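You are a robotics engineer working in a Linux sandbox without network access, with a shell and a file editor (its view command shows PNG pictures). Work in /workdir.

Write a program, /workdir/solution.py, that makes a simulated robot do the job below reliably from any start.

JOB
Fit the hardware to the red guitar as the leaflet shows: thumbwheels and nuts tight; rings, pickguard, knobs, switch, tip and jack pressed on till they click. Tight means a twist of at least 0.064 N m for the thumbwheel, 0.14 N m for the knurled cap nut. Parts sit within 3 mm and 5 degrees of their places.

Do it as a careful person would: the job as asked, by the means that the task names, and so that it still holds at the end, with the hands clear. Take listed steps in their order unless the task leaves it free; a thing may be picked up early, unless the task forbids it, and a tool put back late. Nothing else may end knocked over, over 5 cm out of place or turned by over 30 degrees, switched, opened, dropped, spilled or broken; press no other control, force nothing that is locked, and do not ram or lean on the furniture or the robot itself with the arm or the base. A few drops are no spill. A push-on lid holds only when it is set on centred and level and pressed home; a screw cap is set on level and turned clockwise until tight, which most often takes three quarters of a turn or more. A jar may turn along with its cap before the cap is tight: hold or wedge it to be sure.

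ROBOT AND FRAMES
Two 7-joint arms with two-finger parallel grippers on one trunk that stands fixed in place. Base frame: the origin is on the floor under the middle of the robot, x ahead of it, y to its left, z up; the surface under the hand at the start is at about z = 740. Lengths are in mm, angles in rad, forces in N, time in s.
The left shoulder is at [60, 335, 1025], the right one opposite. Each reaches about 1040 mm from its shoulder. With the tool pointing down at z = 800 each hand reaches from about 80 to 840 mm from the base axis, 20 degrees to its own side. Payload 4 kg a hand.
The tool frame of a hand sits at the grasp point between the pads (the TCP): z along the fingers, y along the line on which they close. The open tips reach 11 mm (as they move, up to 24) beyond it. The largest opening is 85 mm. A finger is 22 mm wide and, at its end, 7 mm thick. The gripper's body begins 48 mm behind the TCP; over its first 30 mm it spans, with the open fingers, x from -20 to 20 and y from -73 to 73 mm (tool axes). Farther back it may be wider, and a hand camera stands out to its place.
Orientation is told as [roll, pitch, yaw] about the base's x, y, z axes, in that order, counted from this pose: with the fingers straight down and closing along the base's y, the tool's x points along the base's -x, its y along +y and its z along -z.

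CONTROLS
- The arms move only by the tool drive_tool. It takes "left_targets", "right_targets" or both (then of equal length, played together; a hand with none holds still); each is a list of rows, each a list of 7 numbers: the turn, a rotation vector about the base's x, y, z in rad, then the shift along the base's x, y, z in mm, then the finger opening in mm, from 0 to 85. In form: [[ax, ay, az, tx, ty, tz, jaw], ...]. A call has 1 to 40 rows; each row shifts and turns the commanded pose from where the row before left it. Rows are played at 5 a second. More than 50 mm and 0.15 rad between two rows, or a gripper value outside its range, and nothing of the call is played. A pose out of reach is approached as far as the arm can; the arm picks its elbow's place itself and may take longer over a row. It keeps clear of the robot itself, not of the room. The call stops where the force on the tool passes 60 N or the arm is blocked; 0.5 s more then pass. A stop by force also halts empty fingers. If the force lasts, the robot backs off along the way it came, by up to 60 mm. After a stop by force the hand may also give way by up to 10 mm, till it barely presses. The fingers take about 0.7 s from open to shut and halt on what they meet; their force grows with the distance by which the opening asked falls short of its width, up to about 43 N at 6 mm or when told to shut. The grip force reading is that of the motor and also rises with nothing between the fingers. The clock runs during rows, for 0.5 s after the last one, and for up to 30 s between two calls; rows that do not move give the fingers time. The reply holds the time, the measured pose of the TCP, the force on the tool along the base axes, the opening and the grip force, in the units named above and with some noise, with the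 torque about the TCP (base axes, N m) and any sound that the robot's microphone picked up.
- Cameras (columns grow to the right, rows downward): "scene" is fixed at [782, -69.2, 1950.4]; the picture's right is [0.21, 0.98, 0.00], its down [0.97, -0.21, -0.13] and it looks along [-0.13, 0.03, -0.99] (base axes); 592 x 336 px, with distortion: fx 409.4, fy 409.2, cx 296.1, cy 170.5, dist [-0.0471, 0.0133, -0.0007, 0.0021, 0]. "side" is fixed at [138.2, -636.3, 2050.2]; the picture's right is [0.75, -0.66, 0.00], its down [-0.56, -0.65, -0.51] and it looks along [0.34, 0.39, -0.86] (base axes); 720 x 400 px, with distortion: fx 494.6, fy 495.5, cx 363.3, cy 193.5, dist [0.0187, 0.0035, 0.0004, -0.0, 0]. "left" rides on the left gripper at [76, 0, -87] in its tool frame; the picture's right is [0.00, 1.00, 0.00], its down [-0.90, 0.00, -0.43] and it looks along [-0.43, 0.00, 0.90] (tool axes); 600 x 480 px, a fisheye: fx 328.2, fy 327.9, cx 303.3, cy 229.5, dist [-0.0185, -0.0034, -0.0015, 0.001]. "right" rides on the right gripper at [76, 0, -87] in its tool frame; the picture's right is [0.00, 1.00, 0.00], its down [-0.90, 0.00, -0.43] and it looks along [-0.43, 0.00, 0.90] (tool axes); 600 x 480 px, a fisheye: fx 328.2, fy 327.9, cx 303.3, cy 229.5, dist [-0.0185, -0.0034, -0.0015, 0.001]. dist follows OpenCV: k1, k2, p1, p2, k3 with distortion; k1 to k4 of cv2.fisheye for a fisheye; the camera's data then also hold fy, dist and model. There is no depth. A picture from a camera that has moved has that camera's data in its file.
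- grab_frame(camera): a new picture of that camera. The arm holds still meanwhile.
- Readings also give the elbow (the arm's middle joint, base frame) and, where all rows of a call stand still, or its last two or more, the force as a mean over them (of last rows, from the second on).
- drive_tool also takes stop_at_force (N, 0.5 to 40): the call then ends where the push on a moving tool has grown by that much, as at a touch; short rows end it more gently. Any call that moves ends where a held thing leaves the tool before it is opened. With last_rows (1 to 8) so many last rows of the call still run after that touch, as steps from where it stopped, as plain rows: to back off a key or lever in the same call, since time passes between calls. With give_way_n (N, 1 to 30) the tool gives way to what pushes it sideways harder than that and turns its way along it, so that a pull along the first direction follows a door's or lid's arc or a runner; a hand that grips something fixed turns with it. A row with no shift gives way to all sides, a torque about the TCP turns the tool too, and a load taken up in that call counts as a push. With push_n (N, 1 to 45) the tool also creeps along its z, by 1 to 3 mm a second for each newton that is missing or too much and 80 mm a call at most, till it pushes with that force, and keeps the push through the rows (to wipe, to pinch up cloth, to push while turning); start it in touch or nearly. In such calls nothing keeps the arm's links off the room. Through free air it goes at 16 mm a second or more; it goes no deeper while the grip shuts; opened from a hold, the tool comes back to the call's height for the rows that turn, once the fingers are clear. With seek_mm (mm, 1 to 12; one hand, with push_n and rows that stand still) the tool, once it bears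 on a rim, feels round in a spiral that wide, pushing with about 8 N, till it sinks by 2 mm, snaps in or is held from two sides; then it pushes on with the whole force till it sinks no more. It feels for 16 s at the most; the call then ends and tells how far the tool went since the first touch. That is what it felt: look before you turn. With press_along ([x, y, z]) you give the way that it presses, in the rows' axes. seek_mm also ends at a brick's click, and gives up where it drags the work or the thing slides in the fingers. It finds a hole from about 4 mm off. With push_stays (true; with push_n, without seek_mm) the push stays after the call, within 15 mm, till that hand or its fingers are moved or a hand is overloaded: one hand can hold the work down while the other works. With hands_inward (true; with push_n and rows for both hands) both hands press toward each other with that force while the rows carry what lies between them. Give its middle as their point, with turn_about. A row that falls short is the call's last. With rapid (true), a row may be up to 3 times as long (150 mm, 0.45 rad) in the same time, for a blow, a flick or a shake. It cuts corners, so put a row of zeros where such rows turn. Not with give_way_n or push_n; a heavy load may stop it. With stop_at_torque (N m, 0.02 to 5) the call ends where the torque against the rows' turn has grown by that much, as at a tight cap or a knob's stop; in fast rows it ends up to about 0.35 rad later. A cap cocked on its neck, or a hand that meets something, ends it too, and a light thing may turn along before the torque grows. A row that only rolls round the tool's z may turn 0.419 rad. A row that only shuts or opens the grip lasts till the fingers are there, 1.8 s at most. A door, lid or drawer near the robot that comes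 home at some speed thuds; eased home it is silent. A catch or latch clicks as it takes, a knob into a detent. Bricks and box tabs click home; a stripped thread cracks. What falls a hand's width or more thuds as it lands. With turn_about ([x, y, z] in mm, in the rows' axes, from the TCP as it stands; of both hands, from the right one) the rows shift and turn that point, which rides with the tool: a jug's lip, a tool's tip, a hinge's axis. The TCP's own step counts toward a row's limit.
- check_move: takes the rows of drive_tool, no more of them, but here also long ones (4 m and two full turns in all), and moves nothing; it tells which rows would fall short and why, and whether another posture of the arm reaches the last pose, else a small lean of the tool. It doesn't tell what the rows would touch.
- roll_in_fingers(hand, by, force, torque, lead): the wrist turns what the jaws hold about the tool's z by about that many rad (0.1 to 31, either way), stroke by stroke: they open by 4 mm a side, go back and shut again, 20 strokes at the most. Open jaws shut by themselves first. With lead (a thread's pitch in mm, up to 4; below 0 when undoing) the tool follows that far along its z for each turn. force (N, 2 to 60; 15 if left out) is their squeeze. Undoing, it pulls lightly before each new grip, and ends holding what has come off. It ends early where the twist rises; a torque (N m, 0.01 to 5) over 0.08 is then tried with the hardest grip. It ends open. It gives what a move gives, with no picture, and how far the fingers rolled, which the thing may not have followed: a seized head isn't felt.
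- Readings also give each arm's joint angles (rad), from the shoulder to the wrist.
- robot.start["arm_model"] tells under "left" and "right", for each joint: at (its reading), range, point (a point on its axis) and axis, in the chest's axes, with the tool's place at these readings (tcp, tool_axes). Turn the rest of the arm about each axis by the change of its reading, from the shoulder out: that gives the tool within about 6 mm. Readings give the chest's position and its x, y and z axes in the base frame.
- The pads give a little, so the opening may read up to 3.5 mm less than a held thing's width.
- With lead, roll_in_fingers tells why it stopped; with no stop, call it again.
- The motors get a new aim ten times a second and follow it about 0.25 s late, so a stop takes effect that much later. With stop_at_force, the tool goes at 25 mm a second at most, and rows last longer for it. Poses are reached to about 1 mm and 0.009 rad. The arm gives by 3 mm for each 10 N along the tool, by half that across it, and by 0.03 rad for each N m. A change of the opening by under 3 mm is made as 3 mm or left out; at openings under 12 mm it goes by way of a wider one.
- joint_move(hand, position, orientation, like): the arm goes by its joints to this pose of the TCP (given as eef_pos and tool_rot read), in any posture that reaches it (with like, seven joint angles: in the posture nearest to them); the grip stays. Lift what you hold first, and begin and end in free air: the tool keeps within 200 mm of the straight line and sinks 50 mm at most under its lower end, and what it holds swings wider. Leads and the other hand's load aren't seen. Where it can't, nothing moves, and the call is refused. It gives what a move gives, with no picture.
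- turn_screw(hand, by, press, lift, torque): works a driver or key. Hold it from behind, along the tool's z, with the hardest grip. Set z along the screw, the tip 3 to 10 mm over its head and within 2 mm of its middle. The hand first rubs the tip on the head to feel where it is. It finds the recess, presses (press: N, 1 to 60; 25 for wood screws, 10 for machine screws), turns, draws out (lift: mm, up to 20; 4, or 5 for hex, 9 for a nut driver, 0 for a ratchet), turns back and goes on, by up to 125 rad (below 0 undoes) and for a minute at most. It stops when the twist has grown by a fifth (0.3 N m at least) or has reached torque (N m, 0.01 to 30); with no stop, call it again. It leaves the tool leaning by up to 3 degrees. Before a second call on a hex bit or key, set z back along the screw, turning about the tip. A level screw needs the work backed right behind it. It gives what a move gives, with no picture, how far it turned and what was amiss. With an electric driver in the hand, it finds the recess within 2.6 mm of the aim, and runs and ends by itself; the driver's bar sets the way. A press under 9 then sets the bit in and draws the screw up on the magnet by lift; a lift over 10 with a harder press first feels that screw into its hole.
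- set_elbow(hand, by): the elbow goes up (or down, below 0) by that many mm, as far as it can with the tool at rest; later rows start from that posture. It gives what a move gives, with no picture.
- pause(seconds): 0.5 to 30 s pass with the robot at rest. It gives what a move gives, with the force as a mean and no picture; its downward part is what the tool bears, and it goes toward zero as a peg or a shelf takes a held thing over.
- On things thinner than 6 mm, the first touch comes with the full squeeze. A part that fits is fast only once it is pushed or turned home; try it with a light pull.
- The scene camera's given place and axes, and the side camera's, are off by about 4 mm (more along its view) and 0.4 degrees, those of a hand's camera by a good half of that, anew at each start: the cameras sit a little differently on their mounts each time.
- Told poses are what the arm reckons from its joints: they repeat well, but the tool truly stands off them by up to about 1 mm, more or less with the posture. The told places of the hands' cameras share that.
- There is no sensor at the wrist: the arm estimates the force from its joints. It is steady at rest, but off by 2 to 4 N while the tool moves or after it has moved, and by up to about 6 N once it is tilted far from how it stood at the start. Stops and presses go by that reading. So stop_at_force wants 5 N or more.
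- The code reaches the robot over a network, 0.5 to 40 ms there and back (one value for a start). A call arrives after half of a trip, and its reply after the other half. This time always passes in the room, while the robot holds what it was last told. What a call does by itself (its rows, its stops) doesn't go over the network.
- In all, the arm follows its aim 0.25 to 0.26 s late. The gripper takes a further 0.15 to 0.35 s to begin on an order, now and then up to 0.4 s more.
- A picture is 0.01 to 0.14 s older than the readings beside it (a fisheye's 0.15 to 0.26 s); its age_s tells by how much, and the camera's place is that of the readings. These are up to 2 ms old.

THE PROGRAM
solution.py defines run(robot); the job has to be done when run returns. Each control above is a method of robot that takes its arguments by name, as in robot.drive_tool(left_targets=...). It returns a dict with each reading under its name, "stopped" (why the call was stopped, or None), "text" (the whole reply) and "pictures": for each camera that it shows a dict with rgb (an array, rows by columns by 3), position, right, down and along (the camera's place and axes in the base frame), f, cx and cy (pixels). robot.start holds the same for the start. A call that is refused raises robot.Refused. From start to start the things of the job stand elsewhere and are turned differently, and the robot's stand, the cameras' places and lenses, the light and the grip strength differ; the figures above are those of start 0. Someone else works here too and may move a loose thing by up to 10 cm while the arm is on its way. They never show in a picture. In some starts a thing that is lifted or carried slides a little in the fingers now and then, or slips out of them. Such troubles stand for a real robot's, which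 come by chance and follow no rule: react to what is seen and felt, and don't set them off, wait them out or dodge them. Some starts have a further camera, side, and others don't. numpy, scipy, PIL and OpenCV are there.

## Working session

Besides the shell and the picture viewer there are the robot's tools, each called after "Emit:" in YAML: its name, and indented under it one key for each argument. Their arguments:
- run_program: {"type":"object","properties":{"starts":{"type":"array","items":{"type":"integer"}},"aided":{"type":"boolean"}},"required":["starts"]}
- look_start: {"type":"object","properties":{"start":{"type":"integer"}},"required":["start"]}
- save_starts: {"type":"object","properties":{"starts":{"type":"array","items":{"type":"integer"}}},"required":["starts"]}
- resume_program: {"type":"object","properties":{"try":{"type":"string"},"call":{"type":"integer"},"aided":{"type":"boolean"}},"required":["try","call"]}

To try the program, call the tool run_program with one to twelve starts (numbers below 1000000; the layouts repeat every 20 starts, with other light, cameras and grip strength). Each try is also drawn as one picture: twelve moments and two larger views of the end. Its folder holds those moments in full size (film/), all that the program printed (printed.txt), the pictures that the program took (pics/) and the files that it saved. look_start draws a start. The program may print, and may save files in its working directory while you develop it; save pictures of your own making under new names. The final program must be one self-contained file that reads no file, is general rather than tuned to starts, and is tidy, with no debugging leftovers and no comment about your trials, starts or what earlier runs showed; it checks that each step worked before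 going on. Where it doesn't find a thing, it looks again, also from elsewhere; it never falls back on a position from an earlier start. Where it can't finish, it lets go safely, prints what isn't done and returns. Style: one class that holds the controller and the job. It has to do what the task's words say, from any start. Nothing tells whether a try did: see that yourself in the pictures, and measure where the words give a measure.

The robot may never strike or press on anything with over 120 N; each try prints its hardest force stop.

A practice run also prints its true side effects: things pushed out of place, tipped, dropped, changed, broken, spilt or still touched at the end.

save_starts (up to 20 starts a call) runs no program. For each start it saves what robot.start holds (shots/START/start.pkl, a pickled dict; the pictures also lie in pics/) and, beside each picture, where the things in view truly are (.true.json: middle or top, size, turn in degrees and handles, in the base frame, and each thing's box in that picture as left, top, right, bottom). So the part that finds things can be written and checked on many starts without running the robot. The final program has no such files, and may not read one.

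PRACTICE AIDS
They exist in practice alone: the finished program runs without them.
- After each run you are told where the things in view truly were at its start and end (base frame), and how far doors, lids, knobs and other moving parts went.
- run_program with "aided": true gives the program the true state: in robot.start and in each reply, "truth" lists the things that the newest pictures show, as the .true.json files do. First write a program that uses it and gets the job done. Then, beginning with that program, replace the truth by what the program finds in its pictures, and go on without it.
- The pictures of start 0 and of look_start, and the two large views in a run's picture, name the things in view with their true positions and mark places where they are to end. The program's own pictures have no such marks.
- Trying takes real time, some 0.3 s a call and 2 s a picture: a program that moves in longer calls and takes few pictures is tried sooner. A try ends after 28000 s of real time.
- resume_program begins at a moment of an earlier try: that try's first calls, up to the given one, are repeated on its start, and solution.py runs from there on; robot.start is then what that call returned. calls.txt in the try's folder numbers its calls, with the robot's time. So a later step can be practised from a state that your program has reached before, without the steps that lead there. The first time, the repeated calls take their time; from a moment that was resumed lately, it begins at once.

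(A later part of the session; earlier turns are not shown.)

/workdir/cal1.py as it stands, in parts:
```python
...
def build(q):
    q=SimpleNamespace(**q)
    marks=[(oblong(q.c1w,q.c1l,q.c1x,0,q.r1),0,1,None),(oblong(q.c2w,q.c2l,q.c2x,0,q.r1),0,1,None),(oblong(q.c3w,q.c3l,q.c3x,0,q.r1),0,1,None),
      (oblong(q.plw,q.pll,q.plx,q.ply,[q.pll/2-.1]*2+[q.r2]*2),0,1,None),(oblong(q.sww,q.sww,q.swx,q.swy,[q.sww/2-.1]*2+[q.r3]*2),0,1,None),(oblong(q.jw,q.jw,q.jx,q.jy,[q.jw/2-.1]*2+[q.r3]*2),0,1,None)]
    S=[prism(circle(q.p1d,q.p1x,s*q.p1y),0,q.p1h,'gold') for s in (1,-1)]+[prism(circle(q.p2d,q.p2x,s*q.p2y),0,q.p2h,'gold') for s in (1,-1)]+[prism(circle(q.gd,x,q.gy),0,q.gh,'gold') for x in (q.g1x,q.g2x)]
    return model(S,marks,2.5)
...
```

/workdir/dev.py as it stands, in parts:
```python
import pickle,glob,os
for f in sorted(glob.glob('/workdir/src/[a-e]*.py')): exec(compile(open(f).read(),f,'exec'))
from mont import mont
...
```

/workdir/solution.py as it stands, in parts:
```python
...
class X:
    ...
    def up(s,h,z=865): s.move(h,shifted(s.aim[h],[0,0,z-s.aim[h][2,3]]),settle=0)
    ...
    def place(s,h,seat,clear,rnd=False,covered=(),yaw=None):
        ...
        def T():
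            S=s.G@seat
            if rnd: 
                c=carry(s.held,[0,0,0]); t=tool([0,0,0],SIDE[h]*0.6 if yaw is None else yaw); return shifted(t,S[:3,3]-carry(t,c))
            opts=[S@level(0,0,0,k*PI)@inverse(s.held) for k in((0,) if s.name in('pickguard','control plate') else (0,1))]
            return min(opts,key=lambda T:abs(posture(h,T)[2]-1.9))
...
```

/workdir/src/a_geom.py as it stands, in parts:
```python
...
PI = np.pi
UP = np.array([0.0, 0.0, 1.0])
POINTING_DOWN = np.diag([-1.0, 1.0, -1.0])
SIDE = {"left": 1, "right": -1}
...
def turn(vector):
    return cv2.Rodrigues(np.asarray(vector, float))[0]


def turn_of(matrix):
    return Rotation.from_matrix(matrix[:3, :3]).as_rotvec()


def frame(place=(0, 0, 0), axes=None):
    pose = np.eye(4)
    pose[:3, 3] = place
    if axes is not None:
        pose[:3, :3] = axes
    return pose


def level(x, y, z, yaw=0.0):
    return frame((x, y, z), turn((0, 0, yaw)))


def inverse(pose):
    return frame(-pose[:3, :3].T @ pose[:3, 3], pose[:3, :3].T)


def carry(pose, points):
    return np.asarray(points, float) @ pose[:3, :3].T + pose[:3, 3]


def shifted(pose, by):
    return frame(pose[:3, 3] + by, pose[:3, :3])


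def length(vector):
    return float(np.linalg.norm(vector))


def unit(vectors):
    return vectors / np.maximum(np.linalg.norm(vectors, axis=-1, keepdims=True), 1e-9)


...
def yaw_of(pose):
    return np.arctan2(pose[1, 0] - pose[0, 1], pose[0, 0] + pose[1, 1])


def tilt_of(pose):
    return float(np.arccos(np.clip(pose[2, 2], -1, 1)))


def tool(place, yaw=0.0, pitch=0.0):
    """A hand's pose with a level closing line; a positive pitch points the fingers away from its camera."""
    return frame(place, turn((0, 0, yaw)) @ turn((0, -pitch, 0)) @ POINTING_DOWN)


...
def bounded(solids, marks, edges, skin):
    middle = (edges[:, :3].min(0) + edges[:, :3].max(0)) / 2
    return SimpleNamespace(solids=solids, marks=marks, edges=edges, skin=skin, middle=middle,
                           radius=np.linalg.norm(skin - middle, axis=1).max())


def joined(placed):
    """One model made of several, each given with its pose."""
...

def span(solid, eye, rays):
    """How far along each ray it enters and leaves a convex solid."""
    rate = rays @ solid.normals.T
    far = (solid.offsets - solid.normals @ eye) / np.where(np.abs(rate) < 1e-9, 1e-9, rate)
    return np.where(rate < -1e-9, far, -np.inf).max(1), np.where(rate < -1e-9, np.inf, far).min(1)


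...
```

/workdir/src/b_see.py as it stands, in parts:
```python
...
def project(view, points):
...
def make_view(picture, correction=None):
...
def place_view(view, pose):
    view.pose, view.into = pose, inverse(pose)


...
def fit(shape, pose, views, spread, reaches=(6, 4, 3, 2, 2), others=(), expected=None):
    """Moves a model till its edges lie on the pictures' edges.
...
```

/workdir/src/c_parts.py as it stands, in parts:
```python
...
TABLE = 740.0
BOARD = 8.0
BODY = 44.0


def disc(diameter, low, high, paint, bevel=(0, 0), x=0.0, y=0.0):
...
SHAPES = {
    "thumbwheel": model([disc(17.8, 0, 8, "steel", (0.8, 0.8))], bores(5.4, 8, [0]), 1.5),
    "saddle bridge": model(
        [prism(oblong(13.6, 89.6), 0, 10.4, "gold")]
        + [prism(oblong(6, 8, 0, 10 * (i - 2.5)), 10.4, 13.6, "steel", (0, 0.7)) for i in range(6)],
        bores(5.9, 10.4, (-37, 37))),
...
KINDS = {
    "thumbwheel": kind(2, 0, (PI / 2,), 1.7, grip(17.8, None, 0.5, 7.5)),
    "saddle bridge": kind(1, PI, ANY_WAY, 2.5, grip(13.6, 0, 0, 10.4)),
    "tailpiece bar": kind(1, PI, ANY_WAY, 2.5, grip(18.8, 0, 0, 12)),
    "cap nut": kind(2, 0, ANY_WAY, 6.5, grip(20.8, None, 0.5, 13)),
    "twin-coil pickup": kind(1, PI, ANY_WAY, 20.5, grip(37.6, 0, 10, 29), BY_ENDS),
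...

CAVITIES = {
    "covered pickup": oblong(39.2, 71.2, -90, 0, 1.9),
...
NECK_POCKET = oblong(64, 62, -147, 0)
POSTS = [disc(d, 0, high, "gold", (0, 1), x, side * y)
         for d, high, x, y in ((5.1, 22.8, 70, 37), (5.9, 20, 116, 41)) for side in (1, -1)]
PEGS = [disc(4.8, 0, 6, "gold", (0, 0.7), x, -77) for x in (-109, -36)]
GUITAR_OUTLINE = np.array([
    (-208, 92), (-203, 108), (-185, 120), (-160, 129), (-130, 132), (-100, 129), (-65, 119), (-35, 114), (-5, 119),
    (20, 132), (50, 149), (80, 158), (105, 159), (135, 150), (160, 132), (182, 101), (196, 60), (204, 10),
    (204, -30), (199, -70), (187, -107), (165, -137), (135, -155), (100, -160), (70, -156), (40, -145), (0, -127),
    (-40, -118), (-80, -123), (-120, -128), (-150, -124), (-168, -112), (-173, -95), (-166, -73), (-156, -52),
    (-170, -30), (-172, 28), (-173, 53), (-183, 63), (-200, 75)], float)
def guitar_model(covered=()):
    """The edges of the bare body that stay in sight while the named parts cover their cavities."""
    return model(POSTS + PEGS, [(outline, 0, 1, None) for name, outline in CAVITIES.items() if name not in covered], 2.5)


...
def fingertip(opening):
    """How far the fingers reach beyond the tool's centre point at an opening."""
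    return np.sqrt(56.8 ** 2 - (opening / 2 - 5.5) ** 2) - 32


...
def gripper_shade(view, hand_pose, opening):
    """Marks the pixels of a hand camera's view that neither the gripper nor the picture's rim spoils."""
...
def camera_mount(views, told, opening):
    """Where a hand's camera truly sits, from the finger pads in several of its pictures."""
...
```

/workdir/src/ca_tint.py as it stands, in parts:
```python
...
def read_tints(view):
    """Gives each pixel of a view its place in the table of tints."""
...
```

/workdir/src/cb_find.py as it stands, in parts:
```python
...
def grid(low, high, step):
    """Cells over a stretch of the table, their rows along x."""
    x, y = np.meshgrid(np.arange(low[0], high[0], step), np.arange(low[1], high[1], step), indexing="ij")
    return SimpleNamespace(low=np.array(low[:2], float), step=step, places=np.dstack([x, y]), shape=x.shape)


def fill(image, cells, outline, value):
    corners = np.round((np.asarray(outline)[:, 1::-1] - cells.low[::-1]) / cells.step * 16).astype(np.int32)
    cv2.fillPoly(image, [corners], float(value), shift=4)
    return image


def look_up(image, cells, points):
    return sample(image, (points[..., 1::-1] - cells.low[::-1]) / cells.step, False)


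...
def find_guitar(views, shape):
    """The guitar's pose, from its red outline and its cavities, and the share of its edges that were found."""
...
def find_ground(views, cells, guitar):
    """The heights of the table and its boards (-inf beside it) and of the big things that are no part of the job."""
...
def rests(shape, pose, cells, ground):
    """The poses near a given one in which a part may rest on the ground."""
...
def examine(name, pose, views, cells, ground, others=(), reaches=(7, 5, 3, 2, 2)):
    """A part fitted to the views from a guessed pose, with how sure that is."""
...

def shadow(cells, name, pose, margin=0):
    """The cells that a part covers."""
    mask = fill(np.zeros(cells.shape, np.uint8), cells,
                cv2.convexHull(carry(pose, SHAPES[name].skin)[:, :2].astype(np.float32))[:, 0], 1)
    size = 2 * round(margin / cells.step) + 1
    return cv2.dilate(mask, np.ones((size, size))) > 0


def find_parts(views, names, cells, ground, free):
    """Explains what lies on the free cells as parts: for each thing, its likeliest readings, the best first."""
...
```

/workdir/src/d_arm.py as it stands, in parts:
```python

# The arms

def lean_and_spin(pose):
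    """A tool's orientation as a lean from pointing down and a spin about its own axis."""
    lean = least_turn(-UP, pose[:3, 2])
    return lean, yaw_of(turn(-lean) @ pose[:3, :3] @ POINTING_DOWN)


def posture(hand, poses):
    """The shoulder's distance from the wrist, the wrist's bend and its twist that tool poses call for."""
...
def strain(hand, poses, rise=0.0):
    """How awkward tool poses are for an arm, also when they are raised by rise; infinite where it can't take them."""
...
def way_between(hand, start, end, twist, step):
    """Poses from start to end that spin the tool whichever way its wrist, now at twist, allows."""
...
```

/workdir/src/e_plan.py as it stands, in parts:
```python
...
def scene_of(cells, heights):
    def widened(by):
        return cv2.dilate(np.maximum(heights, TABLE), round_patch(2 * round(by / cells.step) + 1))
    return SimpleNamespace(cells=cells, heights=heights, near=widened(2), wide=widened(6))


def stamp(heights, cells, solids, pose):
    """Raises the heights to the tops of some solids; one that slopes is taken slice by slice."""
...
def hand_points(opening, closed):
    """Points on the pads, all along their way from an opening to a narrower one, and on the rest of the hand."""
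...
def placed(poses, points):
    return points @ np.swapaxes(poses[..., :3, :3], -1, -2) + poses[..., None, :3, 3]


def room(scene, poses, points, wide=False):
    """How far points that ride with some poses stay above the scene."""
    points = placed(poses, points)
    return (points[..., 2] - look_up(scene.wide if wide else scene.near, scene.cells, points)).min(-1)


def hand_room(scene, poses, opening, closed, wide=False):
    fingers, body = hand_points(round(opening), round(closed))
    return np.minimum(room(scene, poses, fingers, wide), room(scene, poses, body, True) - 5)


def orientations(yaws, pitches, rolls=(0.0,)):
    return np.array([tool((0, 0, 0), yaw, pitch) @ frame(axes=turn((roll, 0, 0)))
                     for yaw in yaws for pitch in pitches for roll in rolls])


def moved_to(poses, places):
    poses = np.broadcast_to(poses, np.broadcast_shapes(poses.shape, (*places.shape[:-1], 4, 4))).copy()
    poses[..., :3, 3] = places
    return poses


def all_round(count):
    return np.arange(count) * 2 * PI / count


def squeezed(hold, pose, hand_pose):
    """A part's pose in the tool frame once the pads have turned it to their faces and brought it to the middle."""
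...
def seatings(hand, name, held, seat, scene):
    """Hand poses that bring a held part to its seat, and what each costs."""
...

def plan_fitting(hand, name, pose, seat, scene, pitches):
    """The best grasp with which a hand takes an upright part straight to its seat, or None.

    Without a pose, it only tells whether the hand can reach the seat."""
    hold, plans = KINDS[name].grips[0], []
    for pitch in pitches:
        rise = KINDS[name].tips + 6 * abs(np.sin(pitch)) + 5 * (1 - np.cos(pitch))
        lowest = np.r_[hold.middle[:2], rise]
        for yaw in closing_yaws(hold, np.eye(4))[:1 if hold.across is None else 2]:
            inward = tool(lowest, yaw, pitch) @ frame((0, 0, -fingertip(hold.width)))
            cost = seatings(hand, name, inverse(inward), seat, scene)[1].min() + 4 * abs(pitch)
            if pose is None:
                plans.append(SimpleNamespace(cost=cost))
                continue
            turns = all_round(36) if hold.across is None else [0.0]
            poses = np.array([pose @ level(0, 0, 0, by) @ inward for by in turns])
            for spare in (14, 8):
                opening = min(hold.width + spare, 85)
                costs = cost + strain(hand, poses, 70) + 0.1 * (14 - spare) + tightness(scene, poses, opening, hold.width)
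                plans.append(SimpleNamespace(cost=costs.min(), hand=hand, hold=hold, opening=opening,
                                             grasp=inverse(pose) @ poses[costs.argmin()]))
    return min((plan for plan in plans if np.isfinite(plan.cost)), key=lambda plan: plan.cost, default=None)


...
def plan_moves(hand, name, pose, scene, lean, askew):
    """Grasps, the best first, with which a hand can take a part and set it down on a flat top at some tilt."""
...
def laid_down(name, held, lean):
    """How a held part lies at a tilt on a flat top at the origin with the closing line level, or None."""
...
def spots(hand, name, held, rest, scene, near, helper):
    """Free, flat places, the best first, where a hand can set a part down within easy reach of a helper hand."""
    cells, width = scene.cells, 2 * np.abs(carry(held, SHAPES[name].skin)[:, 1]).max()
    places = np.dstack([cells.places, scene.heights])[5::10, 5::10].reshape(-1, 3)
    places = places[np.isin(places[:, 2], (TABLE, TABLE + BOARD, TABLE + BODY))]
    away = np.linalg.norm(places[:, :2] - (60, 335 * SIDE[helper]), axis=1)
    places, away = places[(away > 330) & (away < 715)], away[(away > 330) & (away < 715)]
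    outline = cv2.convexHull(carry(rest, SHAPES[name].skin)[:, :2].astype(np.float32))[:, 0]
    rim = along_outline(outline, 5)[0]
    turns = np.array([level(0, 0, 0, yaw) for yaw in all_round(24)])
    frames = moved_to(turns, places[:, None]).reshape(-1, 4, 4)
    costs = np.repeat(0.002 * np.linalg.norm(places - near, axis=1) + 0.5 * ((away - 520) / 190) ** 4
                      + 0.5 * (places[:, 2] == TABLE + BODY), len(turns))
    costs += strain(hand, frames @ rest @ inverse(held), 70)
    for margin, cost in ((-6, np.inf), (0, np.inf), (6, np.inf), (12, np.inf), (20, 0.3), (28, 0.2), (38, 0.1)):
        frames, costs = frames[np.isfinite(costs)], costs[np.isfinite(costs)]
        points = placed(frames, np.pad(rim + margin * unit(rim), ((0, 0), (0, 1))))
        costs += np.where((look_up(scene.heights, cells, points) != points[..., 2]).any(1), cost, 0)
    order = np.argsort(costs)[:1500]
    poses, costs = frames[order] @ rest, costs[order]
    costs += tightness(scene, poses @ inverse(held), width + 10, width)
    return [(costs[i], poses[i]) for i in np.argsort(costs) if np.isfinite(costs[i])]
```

```bash
cd /workdir && cat >> src/e_plan.py <<'EOF'


def best_fitting(name, pose, seat, scene):
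    """The best plan of either hand to fit a part as it lies, or None."""
    if tilt_of(pose) > 0.01:
        return None
    plans = [plan_fitting(hand, name, pose, seat, scene) for hand in SIDE]
    return min(filter(None, plans), key=lambda plan: plan.cost, default=None)


def plan_staging(name, pose, seat, scene, skip):
    """A grasp and a place that bring a part closer to being fitted: upright if may be, else less overturned."""
    fitters = [(plan.cost, hand) for hand in SIDE if (plan := plan_fitting(hand, name, None, seat, scene))]
    hands = sorted(SIDE, key=lambda hand: -SIDE[hand] * pose[1, 3])
    leans = [lean for lean in KINDS[name].lies if lean < tilt_of(pose) + 0.45]
    for lean in leans:
        for askew in (False, True):
            for hand in hands:
                helpers = [hand] if lean else [h for cost, h in sorted((c + 1.5 * (h != hand), h) for c, h in fitters)]
                plans = plan_moves(hand, name, pose, scene, lean, askew)
                for plan in (plans[skip % len(plans):] + plans)[:min(len(plans), 4)] if plans else ():
                    for helper in helpers + [hand] * (hand not in helpers):
                        for plan.spot in spots(hand, name, plan.held, plan.rest, scene, pose[:3, 3], helper)[:60:6]:
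                            if helper not in helpers or leads_on(helper, name, plan.spot, seat, scene):
                                return plan
    return None


def leads_on(hand, name, pose, seat, scene):
    """Whether a hand could go on with a part that lies so."""
    tilt = tilt_of(pose)
    if tilt < 0.01:
        return bool(plan_fitting(hand, name, pose, seat, scene))
    return any(plan_moves(hand, name, pose, scene, lean, False) for lean in KINDS[name].lies if lean < tilt - 0.45)


def within_reach(hand, poses):
    far, bend, _ = posture(hand, poses)
    return bool(np.all((far > 280) & (far < 728) & (bend < 2.0)))


def plan_route(hand, start, goal, twist, scene, points):
    """The corners of a low way between two poses on which some points that ride with the hand pass over all things."""
    routes = []
    for limit in (np.inf, 700, 620, 540, 460, 380):
        first, second = (shifted(pose, (min(limit - pose[0, 3], 0), 0, 0)) for pose in (start, goal))
        poses = np.vstack([way_between(hand, a, b, twist, 20) for a, b in ((start, first), (first, second), (second, goal))])
        lowest = placed(poses, points)[..., 2].min(1)
        height = (poses[:, 2, 3] + np.maximum(15 - room(scene, poses, points, True), TABLE + BODY + 12 - lowest)).max()
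        poses[:, 2, 3] = np.maximum(poses[:, 2, 3], height)
        detour = length(first - start) + length(second - goal)
        corners = [shifted(pose, max(height - pose[2, 3], 0) * UP) for pose in (start, first, second, goal)]
        routes.append((height + 0.2 * detour + 300 * (not within_reach(hand, poses)), corners))
        if routes[-1][0] < TABLE + 130:
            break
    return min(routes, key=lambda route: route[0])[1]


def plan_view(hand, point, heading, distance, mount, scene):
    """A hand pose from which its camera sees a point from about a heading and a distance, or None."""
    wanted = np.array([0.55 * np.cos(heading), 0.55 * np.sin(heading), 0.835])
    turned = orientations(all_round(24), (-0.5, -0.25, 0, 0.25, 0.5))
    poses, costs = [], []
    for angle in (0.0, 0.22, 0.45):
        back = turned[:, :3, :3] @ (np.sin(angle), 0, -np.cos(angle))
        line = point + back[:, None] * np.arange(20, 121, 20)[:, None]
        hidden = (line[..., 2] < look_up(scene.heights, scene.cells, line)).any(1)
        for further in (0, 25, 60, 110):
            poses.append(moved_to(turned, point + (distance + further) * back - turned[:, :3, :3] @ mount[:3, 3]))
            costs.append(3 * np.linalg.norm(back - wanted, axis=1) + 0.015 * further + 2 * hidden + 0.6 * abs(angle - 0.3)
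                         - turned[:, 2, 2] * -1 + strain(hand, poses[-1], 30))
    poses, costs = np.vstack(poses), np.concatenate(costs)
    for batch in np.array_split(np.argsort(costs), 24):
        free = np.isfinite(costs[batch]) & (hand_room(scene, poses[batch], 85, 85, True) > 14)
        if free.any():
            return poses[batch[free.argmax()]]
    return None
EOF
python - <<'EOF'
import re
p='/workdir/src/e_plan.py'; s=open(p).read()
s=s.replace("- turned[:, 2, 2] * -1 +","+ turned[:, 2, 2] +")
s=s.replace("def plan_fitting(hand, name, pose, seat, scene, pitches):","def plan_fitting(hand, name, pose, seat, scene):")
s=s.replace("    for pitch in pitches:\n        rise","    for pitch in (0,) if FITS[name].torque else (0, -0.2, 0.2):\n        rise")
s=s.replace("return [(costs[i], poses[i]) for i in np.argsort(costs) if np.isfinite(costs[i])]","return [poses[i] for i in np.argsort(costs) if np.isfinite(costs[i])]")
open(p,'w').write(s)
p='/workdir/src/c_parts.py'; s=open(p).read()
s=s.replace('''CAVITIES = {''','''

def fitting(entry, rest, torque=0.0, click=None):
    """How a part goes on: it engages at entry and comes to rest at rest, both above its seat.

    Then it is screwed down to a torque, or pressed till it clicks; click is the opening at which the
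    fingertips can press on it from above."""
    return SimpleNamespace(entry=entry, rest=rest, torque=torque, click=click)


FITS = {
    "thumbwheel": fitting(22.8, 2.8, torque=0.17),
    "saddle bridge": fitting(14.8, 0),
    "tailpiece bar": fitting(20, 0),
    "cap nut": fitting(8, 6.2, torque=0.27),
    "twin-coil pickup": fitting(18, 0),
    "slim pickup": fitting(18, 0),
    "covered pickup": fitting(18, 0),
    "pickup ring": fitting(12, 0.3, click=41),
    "pickguard": fitting(6, 1.3, click=0),
    "control plate": fitting(14, 2),
    "control knob": fitting(10.5, 1, click=0),
    "jack": fitting(16, 1.2, click=0),
    "switch": fitting(16, 1.2, click=17),
    "switch tip": fitting(11, 1, click=0),
}
PITCH = 1.0


def step(name, x, y, z, on=None):
    """A part's seat on the guitar, or on a part that was fitted before it."""
    return SimpleNamespace(name=name, seat=level(x, y, z), on=on)


STEPS = [
    step("thumbwheel", 70, 37, 0), step("thumbwheel", 70, -37, 0),
    step("saddle bridge", 70, 0, 8),
    step("tailpiece bar", 116, 0, 0),
    step("cap nut", 116, 41, 12), step("cap nut", 116, -41, 12),
    step("covered pickup", -90, 0, -18), step("slim pickup", -35, 0, -18), step("twin-coil pickup", 20, 0, -18),
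    step("pickup ring", -90, 0, 0), step("pickup ring", 20, 0, 0),
    step("pickguard", -72.5, -77, 0),
    step("control plate", 88, -111, -14),
    *(step("control knob", x, 0, 22, "control plate") for x in (-50, 0, 50)),
    step("jack", 170, -40, -16), step("switch", -130, 92, -16),
    step("switch tip", 0, 0, 28, "switch"),
]

CAVITIES = {''',1)
open(p,'w').write(s)
EOF
cat > src/f_job.py <<'EOF'


class GuitarJob:
    """Drives one hand at a time, keeps a map of the table, and fits the parts in the leaflet's order.

    A step that goes wrong raises RuntimeError; the part is then looked for and taken anew."""

    def __init__(self, robot):
        self.robot, self.state = robot, robot.start
        self.hand, self.aim, self.jaw = None, None, 85.0
        self.mounts = {}
        self.guitar = self.cells = self.table = self.clutter = self.free = None
        self.loose, self.fitted = [], []
        self.load = self.last_seen = None
        self.clicked = False

    # The job

    def run(self):
        try:
            self.survey()
            for number, step in enumerate(STEPS, 1):
                self.install(step)
                print(f"{number} of {len(STEPS)}: the {step.name} is fitted")
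        except (RuntimeError, self.robot.Refused) as trouble:
            print(f"Not done ({trouble}):", ", ".join(step.name for step in STEPS[len(self.fitted):]))
        self.finish()

    def install(self, step):
        """Fits one part; where it lies badly for that, it is first set down in a better way."""
        troubles = 0
        for _ in range(16):
            try:
                if self.load:
                    self.put_aside()
                thing = self.locate(step.name)
                scene = self.scene(thing)
                plan = best_fitting(thing.name, thing.pose, self.seat(step), scene)
                if plan:
                    self.pick_up(thing, plan)
                    self.put_on(step)
                    self.fasten(step)
                    self.confirm(step)
                    return
                plan = plan_staging(thing.name, thing.pose, self.seat(step), scene, troubles)
                if not plan:
                    raise RuntimeError("the hands can't get at it")
                self.pick_up(thing, plan)
                self.set_down(plan.spot)
            except (RuntimeError, self.robot.Refused) as trouble:
                print(f"The {step.name}: {trouble}")
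                troubles += 1
        raise RuntimeError(f"the {step.name} could not be fitted")

    def finish(self):
        """Sets down what is still held and takes the hand away."""
        try:
            if self.load:
                self.put_aside()
            self.park()
        except (RuntimeError, self.robot.Refused) as trouble:
            print(f"The hand could not be cleared: {trouble}")

    # The map

    def ground(self):
        """The heights of the table, the boards and the guitar's body."""
        def outline(points):
            return carry(self.guitar, np.pad(points, ((0, 0), (0, 1))))

        ground = fill(self.table.copy(), self.cells, outline(GUITAR_OUTLINE), TABLE + BODY)
        for hollow in (*CAVITIES.values(), NECK_POCKET):
            fill(ground, self.cells, outline(hollow), TABLE + BODY - HOLLOW)
        return ground

    def scene(self, but=None):
        heights = np.maximum(self.ground(), np.where(self.clutter > 0, self.clutter, -np.inf))
        stamp(heights, self.cells, POSTS + PEGS, self.guitar)
        for shape, pose in self.things(but):
            stamp(heights, self.cells, shape.solids, pose)
        return scene_of(self.cells, heights)

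    def things(self, but=None, near=None):
        """The shapes and poses of the known parts, or of those near a point."""
        things = [(SHAPES[part.name], self.guitar @ part.pose) for part in self.fitted]
        things += [(SHAPES[thing.name], thing.pose) for thing in self.loose if thing is not but]
        return [(shape, pose) for shape, pose in things if near is None or length(pose[:3, 3] - near) < shape.radius + 70]

    def carrier(self, step):
        return next((part for part in self.fitted if part.name == step.on), None)

    def seat(self, step):
        return self.guitar @ (self.carrier(step).pose @ step.seat if step.on else step.seat)

    # Looking

    def look(self):
        """A calibrated view from the working hand, which is at rest."""
        view = make_view(self.robot.grab_frame(camera=self.hand)["pictures"][self.hand])
        view.tool = self.aim = self.pose()
        place_view(view, view.tool @ self.mounts[self.hand] if self.hand in self.mounts else view.told)
        gripper_shade(view, view.tool, self.width())
        read_tints(view)
        return view

    def look_at(self, point, heading, distance):
        hands = sorted(SIDE, key=lambda hand: length(point[:2] - (60, 335 * SIDE[hand])) - 120 * (hand == self.hand))
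        scene = self.scene()
        for hand in hands:
            pose = plan_view(hand, point, heading, distance, self.mounts[hand], scene)
            if pose is not None:
                self.use(hand)
                self.travel(pose)
                return self.look()
        raise RuntimeError("it is out of the cameras' reach")

    def survey(self):
        """Looks over the table, calibrates both hand cameras, and maps the guitar, the boards and the parts."""
        self.use("left")
        self.use("right")
        shape, views = guitar_model(), []
        for x, y in ((450, -40), (600, -40), (450, 100), (450, -180)):
            self.move(tool((x, y, 980)))
            guitar, share = find_guitar([self.look()], shape)
            if share > 0.45:
                break
        else:
            raise RuntimeError("the guitar was not found")
        for hand in ("right", "left"):
            self.use(hand)
            views += self.sweep(guitar[:2, 3])
        self.guitar, _ = find_guitar(views, shape)
        self.cells = grid(self.guitar[:2, 3] - (300, 740), self.guitar[:2, 3] + (460, 740), 2)
        self.table, self.clutter, self.free = find_ground(views, self.cells, self.guitar)
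        self.discover(views, self.ground() <= TABLE + BOARD)

    def sweep(self, middle):
        """Views of the working hand's half of the table; the finger pads in them calibrate its camera."""
        side, views = SIDE[self.hand], []
        poses = [tool((x, 40 * side, 980)) for x in (450, 600)]
        poses += [tool((middle[0] + x, middle[1] + y * side, 930), 0, 0.25 * (x > 0))
                  for x, y in ((0, 330), (-130, 330), (-130, 500), (0, 500), (130, 500), (130, 330))]
        for pose in poses:
            self.move(pose)
            views.append(self.look())
        self.move(poses[2])
        told = inverse(views[0].tool) @ views[0].told
        mount, share = camera_mount(views[2:], told, self.width())
        self.mounts[self.hand] = mount if share > 0.5 else told
        for view in views:
            place_view(view, view.tool @ self.mounts[self.hand])
            gripper_shade(view, view.tool, self.width())
            read_tints(view)
        return views

    def discover(self, views, where):
        """Adds the parts to the map that some views show on some cells and that aren't on it yet."""
        names = {step.name for step in STEPS[len(self.fitted):]}
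        views = [without(view, self.things()) for view in views]
        for readings in find_parts(views, names, self.cells, self.ground(), self.free & where):
            thing = readings[0]
            thing.rivals = readings[1:4]
            self.loose.append(thing)
            self.clutter[shadow(self.cells, thing.name, thing.pose, 10) & self.free] = 0

    def search(self, name, turn_number):
        """Looks for a part: first around where it was last seen, then all over the table from ever new sides."""
        heading = 2.0 * turn_number
        if self.last_seen is not None:
            middle, self.last_seen = self.last_seen, None
            views = [self.look_at(middle, heading + by, 260) for by in all_round(3)]
            self.discover(views, np.linalg.norm(self.cells.places - middle[:2], axis=2) < 170)
            return
        views = []
        for side in (-1, 1):
            for x, y in ((0, 100), (-130, 300), (-130, 480), (20, 480), (170, 480), (170, 300), (20, 300)):
                views.append(self.look_at(self.guitar[:3, 3] + (x, side * y, -BODY), heading + len(views), 280))
        if turn_number > 1:
            self.loose = []
        self.discover(views, True)

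    def locate(self, name):
        """A loose part of a kind, seen from close by."""
        for turn_number in range(4):
            while True:
                doubted = [t for t in self.loose if any(r.name == name and r.sure > 0.6 * t.sure for r in [t] + t.rivals)]
                if not doubted:
                    break
                thing = self.inspect(max(doubted, key=lambda t: t.sure * (t.name == name) + getattr(t, "handled", 0)))
                if thing and thing.name == name:
                    return thing
            self.search(name, turn_number)
        raise RuntimeError("it was not found")

    def inspect(self, thing):
        """Looks at a loose thing from two sides and corrects the map; returns what lies there, if anything."""
        middle = carry(thing.pose, SHAPES[thing.name].middle)
        axis = thing.pose[:2, 2] if abs(thing.pose[2, 2]) < 0.7 else (middle[:2] - (60, np.sign(middle[1]) * 335))[::-1] * (1, -1)
        distance = 125 + 0.8 * SHAPES[thing.name].radius
        views = [self.look_at(middle, np.arctan2(axis[1], axis[0]) + by, distance) for by in (0, PI)]
        self.loose = [other for other in self.loose if other is not thing]
        ground, others = self.ground(), self.things(near=middle)
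        readings = [examine(guess.name, pose, views, self.cells, ground, others)
                    for guess in [thing] + thing.rivals for pose in variants(guess, guess is thing, self.cells, ground)]
        if max(reading.sure for reading in readings) < 0.3:
            near = np.linalg.norm(self.cells.places - middle[:2], axis=2) < SHAPES[thing.name].radius + 25
            names = {step.name for step in STEPS[len(self.fitted):]}
            readings += sum(find_parts([without(view, others) for view in views], names, self.cells, ground, near), [])
        best = max(readings, key=lambda reading: reading.sure)
        if best.sure < 0.13:
            self.last_seen = middle
            return None
        best.pose, best.rivals, best.handled = settled(best.name, best.pose), [], 1
        self.loose.append(best)
        return best

    def sight_guitar(self, view, others):
        """Corrects the guitar's pose from a close view."""
        parts = [(SHAPES[part.name], part.pose) for part in self.fitted]
        shape = above(joined([(guitar_model([part.name for part in self.fitted]), np.eye(4))] + parts), -0.2)
        pose, share = fit(shape, self.guitar, [view], (0.002, 0.002, 0.01, 2, 2, 0.5), (5, 3, 2, 2), others)
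        if share < 0.3:
            pose, share = max(((pose, share), *(fit(shape, shifted(self.guitar, (x, y, 0)), [view], (0.002, 0.002, 0.04, 6, 6, 0.5),
                                                    (10, 6, 4, 3, 2, 2), others)
                               for x in (-6, 0, 6) for y in (-6, 0, 6))), key=lambda result: result[1])
        if share > 0.2:
            self.guitar = level(*pose[:3, 3], yaw_of(pose)) if tilt_of(pose) > 0.008 else pose
        return share

    def sight_load(self, view):
        """Corrects the held part's pose in the hand; tells how far it lies from where it was gripped."""
        load, shape = self.load, SHAPES[self.load.name]
        gripped = view.tool @ load.gripped
        spread = (0.03, 0.03, 0.03 if load.hold.across is not None else 0.001, 1, 1, 0.5)
        pose, share = fit(shape, view.tool @ load.held, [view], spread, (5, 4, 3, 2, 2), expected=gripped)
        for x in (-8, -4, 4, 8) if share < 0.55 else ():
            start = view.tool @ frame((0.8 * x, 0, 0.6 * x)) @ load.gripped
            other, other_share = fit(shape, start, [view], (0.1, 0.1, spread[2], 3, 3, 3), (6, 4, 3, 2, 2))
            if other_share > 1.25 * share:
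                pose, share = other, other_share / 1.25
        load.held = inverse(view.tool) @ pose
        ends = np.vstack([(0, 0, 0), shape.middle])
        return np.linalg.norm(carry(pose, ends) - carry(gripped, ends), axis=1).max(), share

    # Handling

    def pick_up(self, thing, plan):
        shape, hold = SHAPES[thing.name], plan.hold
        self.use(plan.hand)
        over = shifted(thing.pose @ plan.grasp, 40 * UP)
        self.travel(shifted(over, max(8 - hand_room(self.scene(), over, 85, 85, True), 0) * UP))
        view, others = self.look(), self.things(thing, thing.pose[:3, 3])
        if examine(thing.name, thing.pose, [view], self.cells, self.ground(), others).sure < 0.05:
            raise RuntimeError("it is no longer where it was seen")
        pose, _ = fit(shape, thing.pose, [view], (0.002, 0.002, 0.03, 1.5, 1.5, 0.1), (5, 4, 3, 2, 2), others)
        grasp = pose @ plan.grasp
        way_in = unit(UP - grasp[2, 1] * grasp[:3, 1])
        self.move(shifted(grasp, 36 * way_in), plan.opening)
        self.move(grasp, step=5, stop_at_force=9)
        if length(self.pose()[:3, 3] - grasp[:3, 3]) > 2.5:
            self.move(shifted(grasp, 36 * way_in), step=10)
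            raise RuntimeError("the fingers met something on their way to it")
        self.grip(0)
        if not -4.5 < self.width() - hold.width < 2.5:
            self.grip(plan.opening)
            raise RuntimeError("the fingers did not close on it")
        held = squeezed(hold, pose, self.pose())
        self.load = SimpleNamespace(name=thing.name, hold=hold, held=held, gripped=held, width=self.width())
        self.loose = [other for other in self.loose if other is not thing]
        self.move(shifted(self.aim, 15 * UP), step=5, settle=0)

    def set_down(self, pose):
        """Lowers the held part to a pose on a flat top and lets go of it."""
        self.travel(shifted(pose @ inverse(self.load.held), 18 * UP))
        self.sight_load(self.look())
        self.move(shifted(self.aim, -21 * UP), step=2, settle=0, stop_at_force=6)
        name, pose = self.load.name, self.pose() @ self.load.held
        self.let_go(10)
        self.loose.append(SimpleNamespace(name=name, pose=settled(name, pose), sure=1.0, rivals=[], handled=1))

    def put_aside(self):
        """Sets the held part down on the nearest free place."""
        load, scene = self.load, self.scene()
        for lean in KINDS[load.name].lies:
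            rest = laid_down(load.name, load.held, lean)
            places = [] if rest is None else spots(self.hand, load.name, load.held, rest, scene, self.aim[:3, 3], self.hand)
            if places:
                return self.set_down(places[0])
        raise RuntimeError("there is no place to set it down")

    def let_go(self, spare):
        """Takes the push off, opens the fingers a little and draws them up."""
        width, self.load = self.width(), None
        self.ease()
        self.grip(width + spare)
        self.aim = self.pose()
        self.move(shifted(self.aim, 30 * UP), step=10, settle=0)

    def over(self, step, height):
        """The hand pose near its present one that holds the part at a height above its seat."""
        load, seat = self.load, self.seat(step)
        repeats = KINDS[load.name].repeats
        yaw = yaw_of(inverse(seat) @ self.aim @ load.held)
        return seat @ level(0, 0, height, round(yaw / repeats) * repeats if repeats else yaw) @ inverse(load.held)

    def height(self, step):
        return (inverse(self.seat(step)) @ self.pose() @ self.load.held)[2, 3]

    def put_on(self, step):
        """Brings the held part over its seat, lines it up by sight and lowers it till it rests there."""
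        fits = FITS[step.name]
        poses, costs = seatings(self.hand, step.name, self.load.held, self.seat(step), self.scene())
        self.travel(shifted(poses[costs.argmin()], (fits.entry + 10) * UP))
        for _ in range(3):
            for height in (fits.entry + 4, fits.entry + 2):
                self.line_up(step)
                self.move(self.over(step, height), step=10)
            self.move(self.over(step, fits.rest - 5), step=2, settle=0, stop_at_force=7)
            self.push(6)
            caught = fits.rest + min(0.55 * (fits.entry - fits.rest), 2)
            if self.height(step) > caught:
                self.push(10, seek_mm=3)
            if self.height(step) < caught:
                return
            self.ease()
            self.move(self.over(step, fits.entry + 8), step=5)
        raise RuntimeError("it does not go onto its seat")

    def line_up(self, step):
        """Sights the held part and what it goes onto in one picture."""
        view = self.look()
        slid, share = self.sight_load(view)
        if slid > 2 or share < 0.2 or abs(self.width() - self.load.width) > 2:
            raise RuntimeError("it has slid in the fingers")
        others = [(SHAPES[step.name], view.tool @ self.load.held)]
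        self.sight_guitar(view, others)
        if step.on:
            part = self.carrier(step)
            shape = above(SHAPES[part.name], -part.pose[2, 3] - 0.2)
            pose, share = fit(shape, self.guitar @ part.pose, [view], (0.001, 0.001, 0.004, 0.5, 0.5, 0.05), (3, 2, 2),
                              others + [thing for thing in self.things(near=self.seat(step)[:3, 3]) if thing[0] is not SHAPES[part.name]])
            if share > 0.25:
                part.pose = inverse(self.guitar) @ pose

    def fasten(self, step):
        fits = FITS[step.name]
        name, pose, grasp = step.name, self.pose() @ self.load.held, inverse(self.load.held)
        self.pending = SimpleNamespace(name=name, pose=pose, sure=1.0, rivals=[], handled=1)
        if fits.torque:
            self.screw_down(step)
        elif fits.click is not None:
            self.press_home(step)
        else:
            self.let_go(7)

    def screw_down(self, step):
        """Turns the part down its thread till it has twice stood the torque."""
        fits, seat = FITS[step.name], self.seat(step)
        rise = self.pose()[2, 3] - seat[2, 3] - fits.rest
        self.ease()
        self.load, to_go, stops = None, fits.rest, 0
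        for _ in range(8):
            self.hear(self.robot.roll_in_fingers(hand=self.hand, by=min(25.0, 2 * PI * max(to_go, 0) / PITCH + 5),
                                                 force=15, torque=fits.torque, lead=PITCH))
            self.aim, self.jaw = self.pose(), self.width()
            rolled, stopped = float(self.state.get("fingers rolled", 0)), self.state["stopped"] or ""
            to_go -= PITCH * rolled / (2 * PI)
            stops = (stops + 1 if rolled < 1 else 1) if "twist" in stopped else 0
            if stops == 2 or to_go < -3 or "nothing" in stopped:
                break
            self.move(tool(seat[:3, 3] + (rise + max(to_go, 0)) * UP, lean_and_spin(self.aim)[1]), step=5)
        self.move(shifted(self.aim, 30 * UP), step=10, settle=0)
        if stops < 2 or to_go > 1.2:
            self.loose.append(self.pending)
            raise RuntimeError("it did not come tight")

    def press_home(self, step):
        """Presses harder and harder till the part clicks: in the grip, and failing that with the fingertips."""
        for force in (14, 20, 26, 32):
            if not self.clicked:
                self.push(force)
        self.let_go(7)
        if not self.clicked:
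            opening, seat = FITS[step.name].click, self.seat(step)
            top = seat[2, 3] + SHAPES[step.name].skin[:, 2].max() + fingertip(opening)
            self.move(frame((*self.aim[:2, 3], top + 8), self.aim[:3, :3]), opening, step=10, settle=5)
            self.move(shifted(self.aim, -35 * UP), step=2, settle=0, stop_at_force=7)
            for force in (20, 30, 40):
                if not self.clicked:
                    self.push(force)
            self.ease()
            self.move(shifted(self.aim, 30 * UP), step=10, settle=0)
        if not self.clicked:
            self.loose.append(self.pending)
            raise RuntimeError("it did not click")

    def confirm(self, step):
        """Checks in a picture that the part sits on its seat, and enters it on the map."""
        self.grip(85)
        view = self.look()
        repeats, seat = KINDS[step.name].repeats, self.seat(step)
        turned = level(0, 0, 0, round(yaw_of(inverse(seat) @ self.pending.pose) / repeats) * repeats if repeats else 0)
        self.sight_guitar(view, [(SHAPES[step.name], seat)])
        seat = self.seat(step) @ turned
        shape = above(SHAPES[step.name], self.guitar[2, 3] - seat[2, 3] - 0.2)
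        pose, share = fit(shape, seat, [view], (0.02, 0.02, 0.02 if repeats else 0.001, 1, 1, 1), (6, 4, 3, 2, 2),
                          self.things(near=seat[:3, 3]))
        self.report = (share, (inverse(seat) @ pose)[:3, 3], tilt_of(inverse(seat) @ pose))
        if share < 0.15 or length(pose[:3, 3] - seat[:3, 3]) > 2.5 or tilt_of(pose) > 0.08:
            self.loose.append(self.pending)
            raise RuntimeError("it does not sit on its seat")
        self.fitted.append(SimpleNamespace(name=step.name, pose=inverse(self.guitar) @ seat))

    # Moving

    def pose(self):
        turned = Rotation.from_euler("xyz", self.state[f"{self.hand}_tool_rot"]).as_matrix()
        return frame(self.state[f"{self.hand}_eef_pos"], turned @ POINTING_DOWN)

    def width(self):
        return float(np.clip(self.state[f"{self.hand}_grip_width"], 0, 85.3))

    def twist(self):
        return PI - self.state[f"{self.hand}_joint angles"][6]

    def hear(self, reply):
        self.state = reply
        self.clicked |= any(sound in str(reply.get("heard")) for sound in ("snap", "click"))

    def use(self, hand):
        """Makes a hand the working one; the other waits at its side."""
        if hand != self.hand:
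            if self.hand:
                self.park()
            self.hand, self.jaw = hand, 85.0
            self.aim = self.pose()

    def park(self):
        pose = tool((330, 560 * SIDE[self.hand], 1000), 0.5 * SIDE[self.hand])
        if self.cells is None:
            self.move(pose)
        else:
            self.travel(pose)

    def move(self, pose, jaw=None, step=48, settle=2, **options):
        """Takes the working hand straight to a pose and lets it settle there for some rows."""
        self.jaw = float(np.clip(self.jaw if jaw is None else jaw, 0, 85))
        poses = [*way_between(self.hand, self.aim, pose, self.twist(), step), *[pose] * settle]
        rows = [[*map(float, turn_of(b @ inverse(a))), *map(float, (b - a)[:3, 3]), self.jaw]
                for a, b in zip(poses, poses[1:])]
        for first in range(0, len(rows), 40):
            self.hear(self.robot.drive_tool(**{f"{self.hand}_targets": rows[first:first + 40]}, **options))
            if self.state["stopped"]:
                break
        astray = length((self.pose() - pose)[:3, 3]) + 50 * length(turn_of(self.pose() @ inverse(pose)))
        self.aim = self.pose() if self.state["stopped"] or "push_n" in options or astray > 4 else pose
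        if self.load and self.width() < 1.5:
            self.load, self.last_seen = None, np.r_[self.aim[:2, 3], TABLE + BOARD]
            raise RuntimeError("it slipped out of the fingers")
        if self.state["stopped"] and not options:
            raise RuntimeError(f"the arm {self.state['stopped']}")

    def grip(self, opening):
        self.move(self.aim, opening, settle=3)

    def push(self, force, **options):
        self.move(self.aim, settle=6, push_n=force, press_along=[0, 0, -1], **options)
        self.pushed = force

    def ease(self):
        """Draws the commanded pose back by as much as the arm gives under its push."""
        push = self.state[f"{self.hand}_contact_force"][2]
        if push > 2:
            self.move(shifted(self.aim, GIVE * push * UP), settle=1)
            self.aim = self.pose()

    def travel(self, goal):
        """Takes the working hand to a pose over all that is in the way; an empty hand arrives wide open."""
        width = round(self.width())
        points = np.vstack(hand_points(width, width) + (carry(self.load.held, SHAPES[self.load.name].skin),)
                           if self.load else hand_points(85, 0))
        corners = plan_route(self.hand, self.aim, goal, self.twist(), self.scene(), points)
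        for number, corner in enumerate(corners):
            if length(corner - self.aim) > 0.01 and length(corner - goal) > 0.01:
                self.move(corner, settle=0)
            if number == 0 and not self.load and self.jaw < 85:
                self.move(self.aim, 85, settle=0)
        for _ in range(3):
            self.move(goal)
            if self.aim is goal:
                return
        raise RuntimeError("the arm does not get there")


def run(robot):
    GuitarJob(robot).run()
EOF
python - <<'EOF'
p='/workdir/src/c_parts.py'; s=open(p).read()
s=s.replace("BODY = 44.0\n","BODY = 44.0\nHOLLOW = 18.0\n")
open(p,'w').write(s)
p='/workdir/src/d_arm.py'; s=open(p).read()
s=s.replace("# The arms\n\n","# The arms\n\nGIVE = 0.3  # mm for each newton of push\n\n\n")
open(p,'w').write(s)
p='/workdir/src/a_geom.py'; s=open(p).read()
s=s.replace('''def span(solid''','''def above(shape, z):
    """A model without the edges that are sunk below a height."""
    return bounded(shape.solids, shape.marks, shape.edges[shape.edges[:, 2] > z], shape.skin)


def span(solid''')
open(p,'w').write(s)
p='/workdir/src/cb_find.py'; s=open(p).read()
s=s.replace('''def shadow(cells''','''def variants(reading, flipped, cells, ground):
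    """Poses that a part may have which was read in some pose: at rest near it, and perhaps the other way round."""
    shape, pose = SHAPES[reading.name], reading.pose
    middle = carry(pose, shape.middle)
    turns = []
    if flipped and (tilt_of(pose) > 0.7 or KINDS[reading.name].repeats > PI):
        turns.append(PI * UP)
    if flipped and PI in KINDS[reading.name].lies and abs(pose[2, 2]) > 0.7:
        turns.append(PI * pose[:3, 0])
    return ([pose] + [frame(middle, turn(by)) @ frame(-middle) @ pose for by in turns]
            + (rests(shape, pose, cells, ground)[:2] if flipped else []))


def settled(name, pose):
    """A fitted pose made exact where the part evidently lies on a flat top."""
    shape, tilt = SHAPES[name], tilt_of(pose)
    lean = min(KINDS[name].lies, key=lambda lean: abs(lean - tilt))
    if abs(lean - tilt) * shape.radius < 2.5:
        middle = carry(pose, shape.middle)
        pose = frame(middle, turn(unit(np.cross(UP, pose[:3, 2])) * (lean - tilt))) @ frame(-middle) @ pose
    gap = min((carry(pose, shape.skin)[:, 2].min() - TABLE - z for z in (0, BOARD, BODY)), key=abs)
    return shifted(pose, -gap * UP) if abs(gap) < 2.5 else pose


def without(view, things):
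    """A view that is blind where it shows some known things."""
    view = SimpleNamespace(**vars(view))
    view.tints = view.tints.copy()
    for shape, pose in things:
        if unit(carry(view.into, pose[:3, 3]))[2] > 0.3:
            outline = cv2.convexHull(np.round(project(view, carry(pose, shape.skin))).astype(np.int32))
            cv2.fillConvexPoly(view.tints, outline, 0)
            cv2.polylines(view.tints, [outline], True, 0, 5)
    return view


def shadow(cells''')
open(p,'w').write(s)
EOF
cat > build.sh <<'EOF'
#!/bin/bash
# ./build.sh      -> final solution.py ; ./build.sh dbg [extra.py] -> with debug wrapper
cd /workdir
cat src/a_geom.py src/b_see.py src/c_parts.py src/ca_tint.py src/cb_find.py src/d_arm.py src/e_plan.py src/f_job.py > solution.py
if [ "$1" = dbg ]; then cat dbg.py $2 >> solution.py; fi
python -m pyflakes solution.py 2>/dev/null; python -c "import ast;ast.parse(open('solution.py').read())"
EOF
chmod +x build.sh
sed -i "s#sorted(glob.glob('/workdir/src/\[a-e\]\*.py'))#sorted(glob.glob('/workdir/src/[a-f]*.py'))#" dev.py
cat > p1.py <<'EOF'
import os; os.environ['OMP_NUM_THREADS']=os.environ['OPENBLAS_NUM_THREADS']='1'
from dev import *
import sys,time
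from multiprocessing import Pool
cv2.setNumThreads(1)
def pitch(T): return np.degrees(np.arctan2(-T[2,0],-T[2,2]))
def job(s):
    G,cells,ground,clutter,things=pickle.load(open('v/found%d.pkl'%s,'rb'))
    J=GuitarJob(SimpleNamespace(start={})); J.guitar,J.cells,J.table,J.clutter=G,cells,ground,clutter
    for r in things:
        t=r[0]; t.pose=settled(t.name,t.pose); J.loose.append(t); J.clutter[shadow(cells,t.name,t.pose,10)&(clutter<790)]=0
    return J
def one(s):
    J=job(s); out=[]; t0=time.time()
    for st in STEPS:
        c=[t for t in J.loose if t.name==st.name]
        if not c: out.append('%s:MISSING'%st.name); J.fitted.append(SimpleNamespace(name=st.name,pose=inverse(J.guitar)@J.seat(st))); continue
        t=max(c,key=lambda t:t.sure); o=''
        for i in range(5):
            sc=J.scene(t); p=best_fitting(t.name,t.pose,J.seat(st),sc)
            if p:
                pp=pitch(t.pose@p.grasp)
                if o or abs(pp)>1 or p.cost>1.5: o+=' fit %s p%.0f c%.1f'%(p.hand[0],pp,p.cost)
                break
            p=plan_staging(t.name,t.pose,J.seat(st),sc,0)
            if not p: o+=' t%.0f NOPLAN'%np.degrees(tilt_of(t.pose)); break
            o+=' [t%.0f %s p%.0f>%.0f c%.1f z%d]'%(np.degrees(tilt_of(t.pose)),p.hand[0],pitch(t.pose@p.grasp),pitch(p.spot@inverse(p.held)),p.cost,carry(p.spot,SHAPES[t.name].skin)[:,2].min())
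            t.pose=settled(t.name,p.spot)
        else: o+=' LOOP'
        if o: out.append(st.name.split()[0][:5]+st.name.split()[-1][-2:]+o)
        J.loose=[x for x in J.loose if x is not t]; J.fitted.append(SimpleNamespace(name=st.name,pose=inverse(J.guitar)@J.seat(st)))
    return '%d %.0fs '%(s,time.time()-t0)+' | '.join(out)
if __name__=='__main__':
    for o in Pool(2).imap(one,list(map(int,sys.argv[1:])) or range(20,40)): print(o,flush=True)
EOF
python p1.py 20 33
```

```text
20 3s tailpar [t3 r p-45>-45 c2.7 z748] fit r p-0 c0.0 | caput [t0 r p-23>-23 c0.9 z748] fit r p-0 c0.2 | slimup fit l p-11 c0.9 | twin-up fit l p-11 c1.0 | pickung fit l p-11 c1.3 | pickgrd [t9 l p-15>-21 c0.9 z748] fit l p-0 c0.2 | switcch [t0 r p0>0 c0.4 z740] fit l p-11 c1.0 | switcip [t90 r p45>-45 c2.0 z740] fit l p-11 c1.3
33 2s slimup fit l p11 c1.0 | switcip [t115 r p30>5 c0.6 z740] [t90 r p30>-60 c2.0 z740] fit r p-11 c1.2
```

```bash
cd /workdir && python p1.py 2>&1 | sed 's/ fit . p-0 c0\.[0-9]//g' | cut -c1-520
```

```text
/workdir/src/c_parts.py:179: RuntimeWarning: invalid value encountered in sqrt
  return np.sqrt(56.8 ** 2 - (opening / 2 - 5.5) ** 2) - 32
20 3s tailpar [t3 r p-45>-45 c2.7 z748] | caput [t0 r p-23>-23 c0.9 z748] | slimup fit l p-11 c0.9 | twin-up fit l p-11 c1.0 | pickung fit l p-11 c1.3 | pickgrd [t9 l p-15>-21 c0.9 z748] | switcch [t0 r p0>0 c0.4 z740] fit l p-11 c1.0 | switcip [t90 r p45>-45 c2.0 z740] fit l p-11 c1.3
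21 2s coverup fit l p11 c1.1 | twin-up [t10 l p23>33 c1.0 z740] | pickgrd [t13 l p-7>-1 c0.6 z740] | switcip [t90 r p30>-60 c2.1 z748]
multiprocessing.pool.RemoteTraceback: 
"""
Traceback (most recent call last):
  File "/workdir/p1.py", line 25, in one
    p=plan_staging(t.name,t.pose,J.seat(st),sc,0)
  File "/workdir/src/e_plan.py", line 244, in plan_staging
    for plan.spot in spots(hand, name, plan.held, plan.rest, scene, pose[:3, 3], helper)[:60:6]:
                     ~~~~~^^^^^^^^^^^^^^^^^^^^^^^^^^^^^^^^^^^^^^^^^^^^^^^^^^^^^^^^^^^^^^
  File "/workdir/src/e_plan.py", line 220, in spots
    costs += tightness(scene, poses @ inverse(held), width + 10, width)
             ~~~~~~~~~^^^^^^^^^^^^^^^^^^^^^^^^^^^^^^^^^^^^^^^^^^^^^^^^^
  File "/workdir/src/e_plan.py", line 127, in tightness
    return (np.where(hand_room(scene, poses, opening, closed) < 0.7, np.inf, 0)
                     ~~~~~~~~~^^^^^^^^^^^^^^^^^^^^^^^^^^^^^^^
  File "/workdir/src/e_plan.py", line 53, in hand_room
    fingers, body = hand_points(round(opening), round(closed))
                    ~~~~~~~~~~~^^^^^^^^^^^^^^^^^^^^^^^^^^^^^^^
  File "/workdir/src/e_plan.py", line 39, in hand_points
    return np.array(fingers), np.vstack([np.vstack([s.corners, edge_points(s, 22)[:, :3]]) for s in body])
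                                                               ~~~~~~~~~~~^^^^^^^
  File "/workdir/src/a_geom.py", line 138, in edge_points
    points, side = along_outline(solid.outline, spacing)
                   ~~~~~~~~~~~~~^^^^^^^^^^^^^^^^^^^^^^^^
  File "/workdir/src/a_geom.py", line 128, in along_outline
    count = max(10, round(ends[-1] / spacing))
                    ~~~~~^^^^^^^^^^^^^^^^^^^^
ValueError: cannot convert float NaN to integer
"""

The above exception was the direct cause of the following exception:

Traceback (most recent call last):
  File "/workdir/p1.py", line 34, in <module>
    for o in Pool(2).imap(one,list(map(int,sys.argv[1:])) or range(20,40)): print(o,flush=True)
             ~~~~~~~~~~~~^^^^^^^^^^^^^^^^^^^^^^^^^^^^^^^^^^^^^^^^^^^^^^^^^
ValueError: cannot convert float NaN to integer
```

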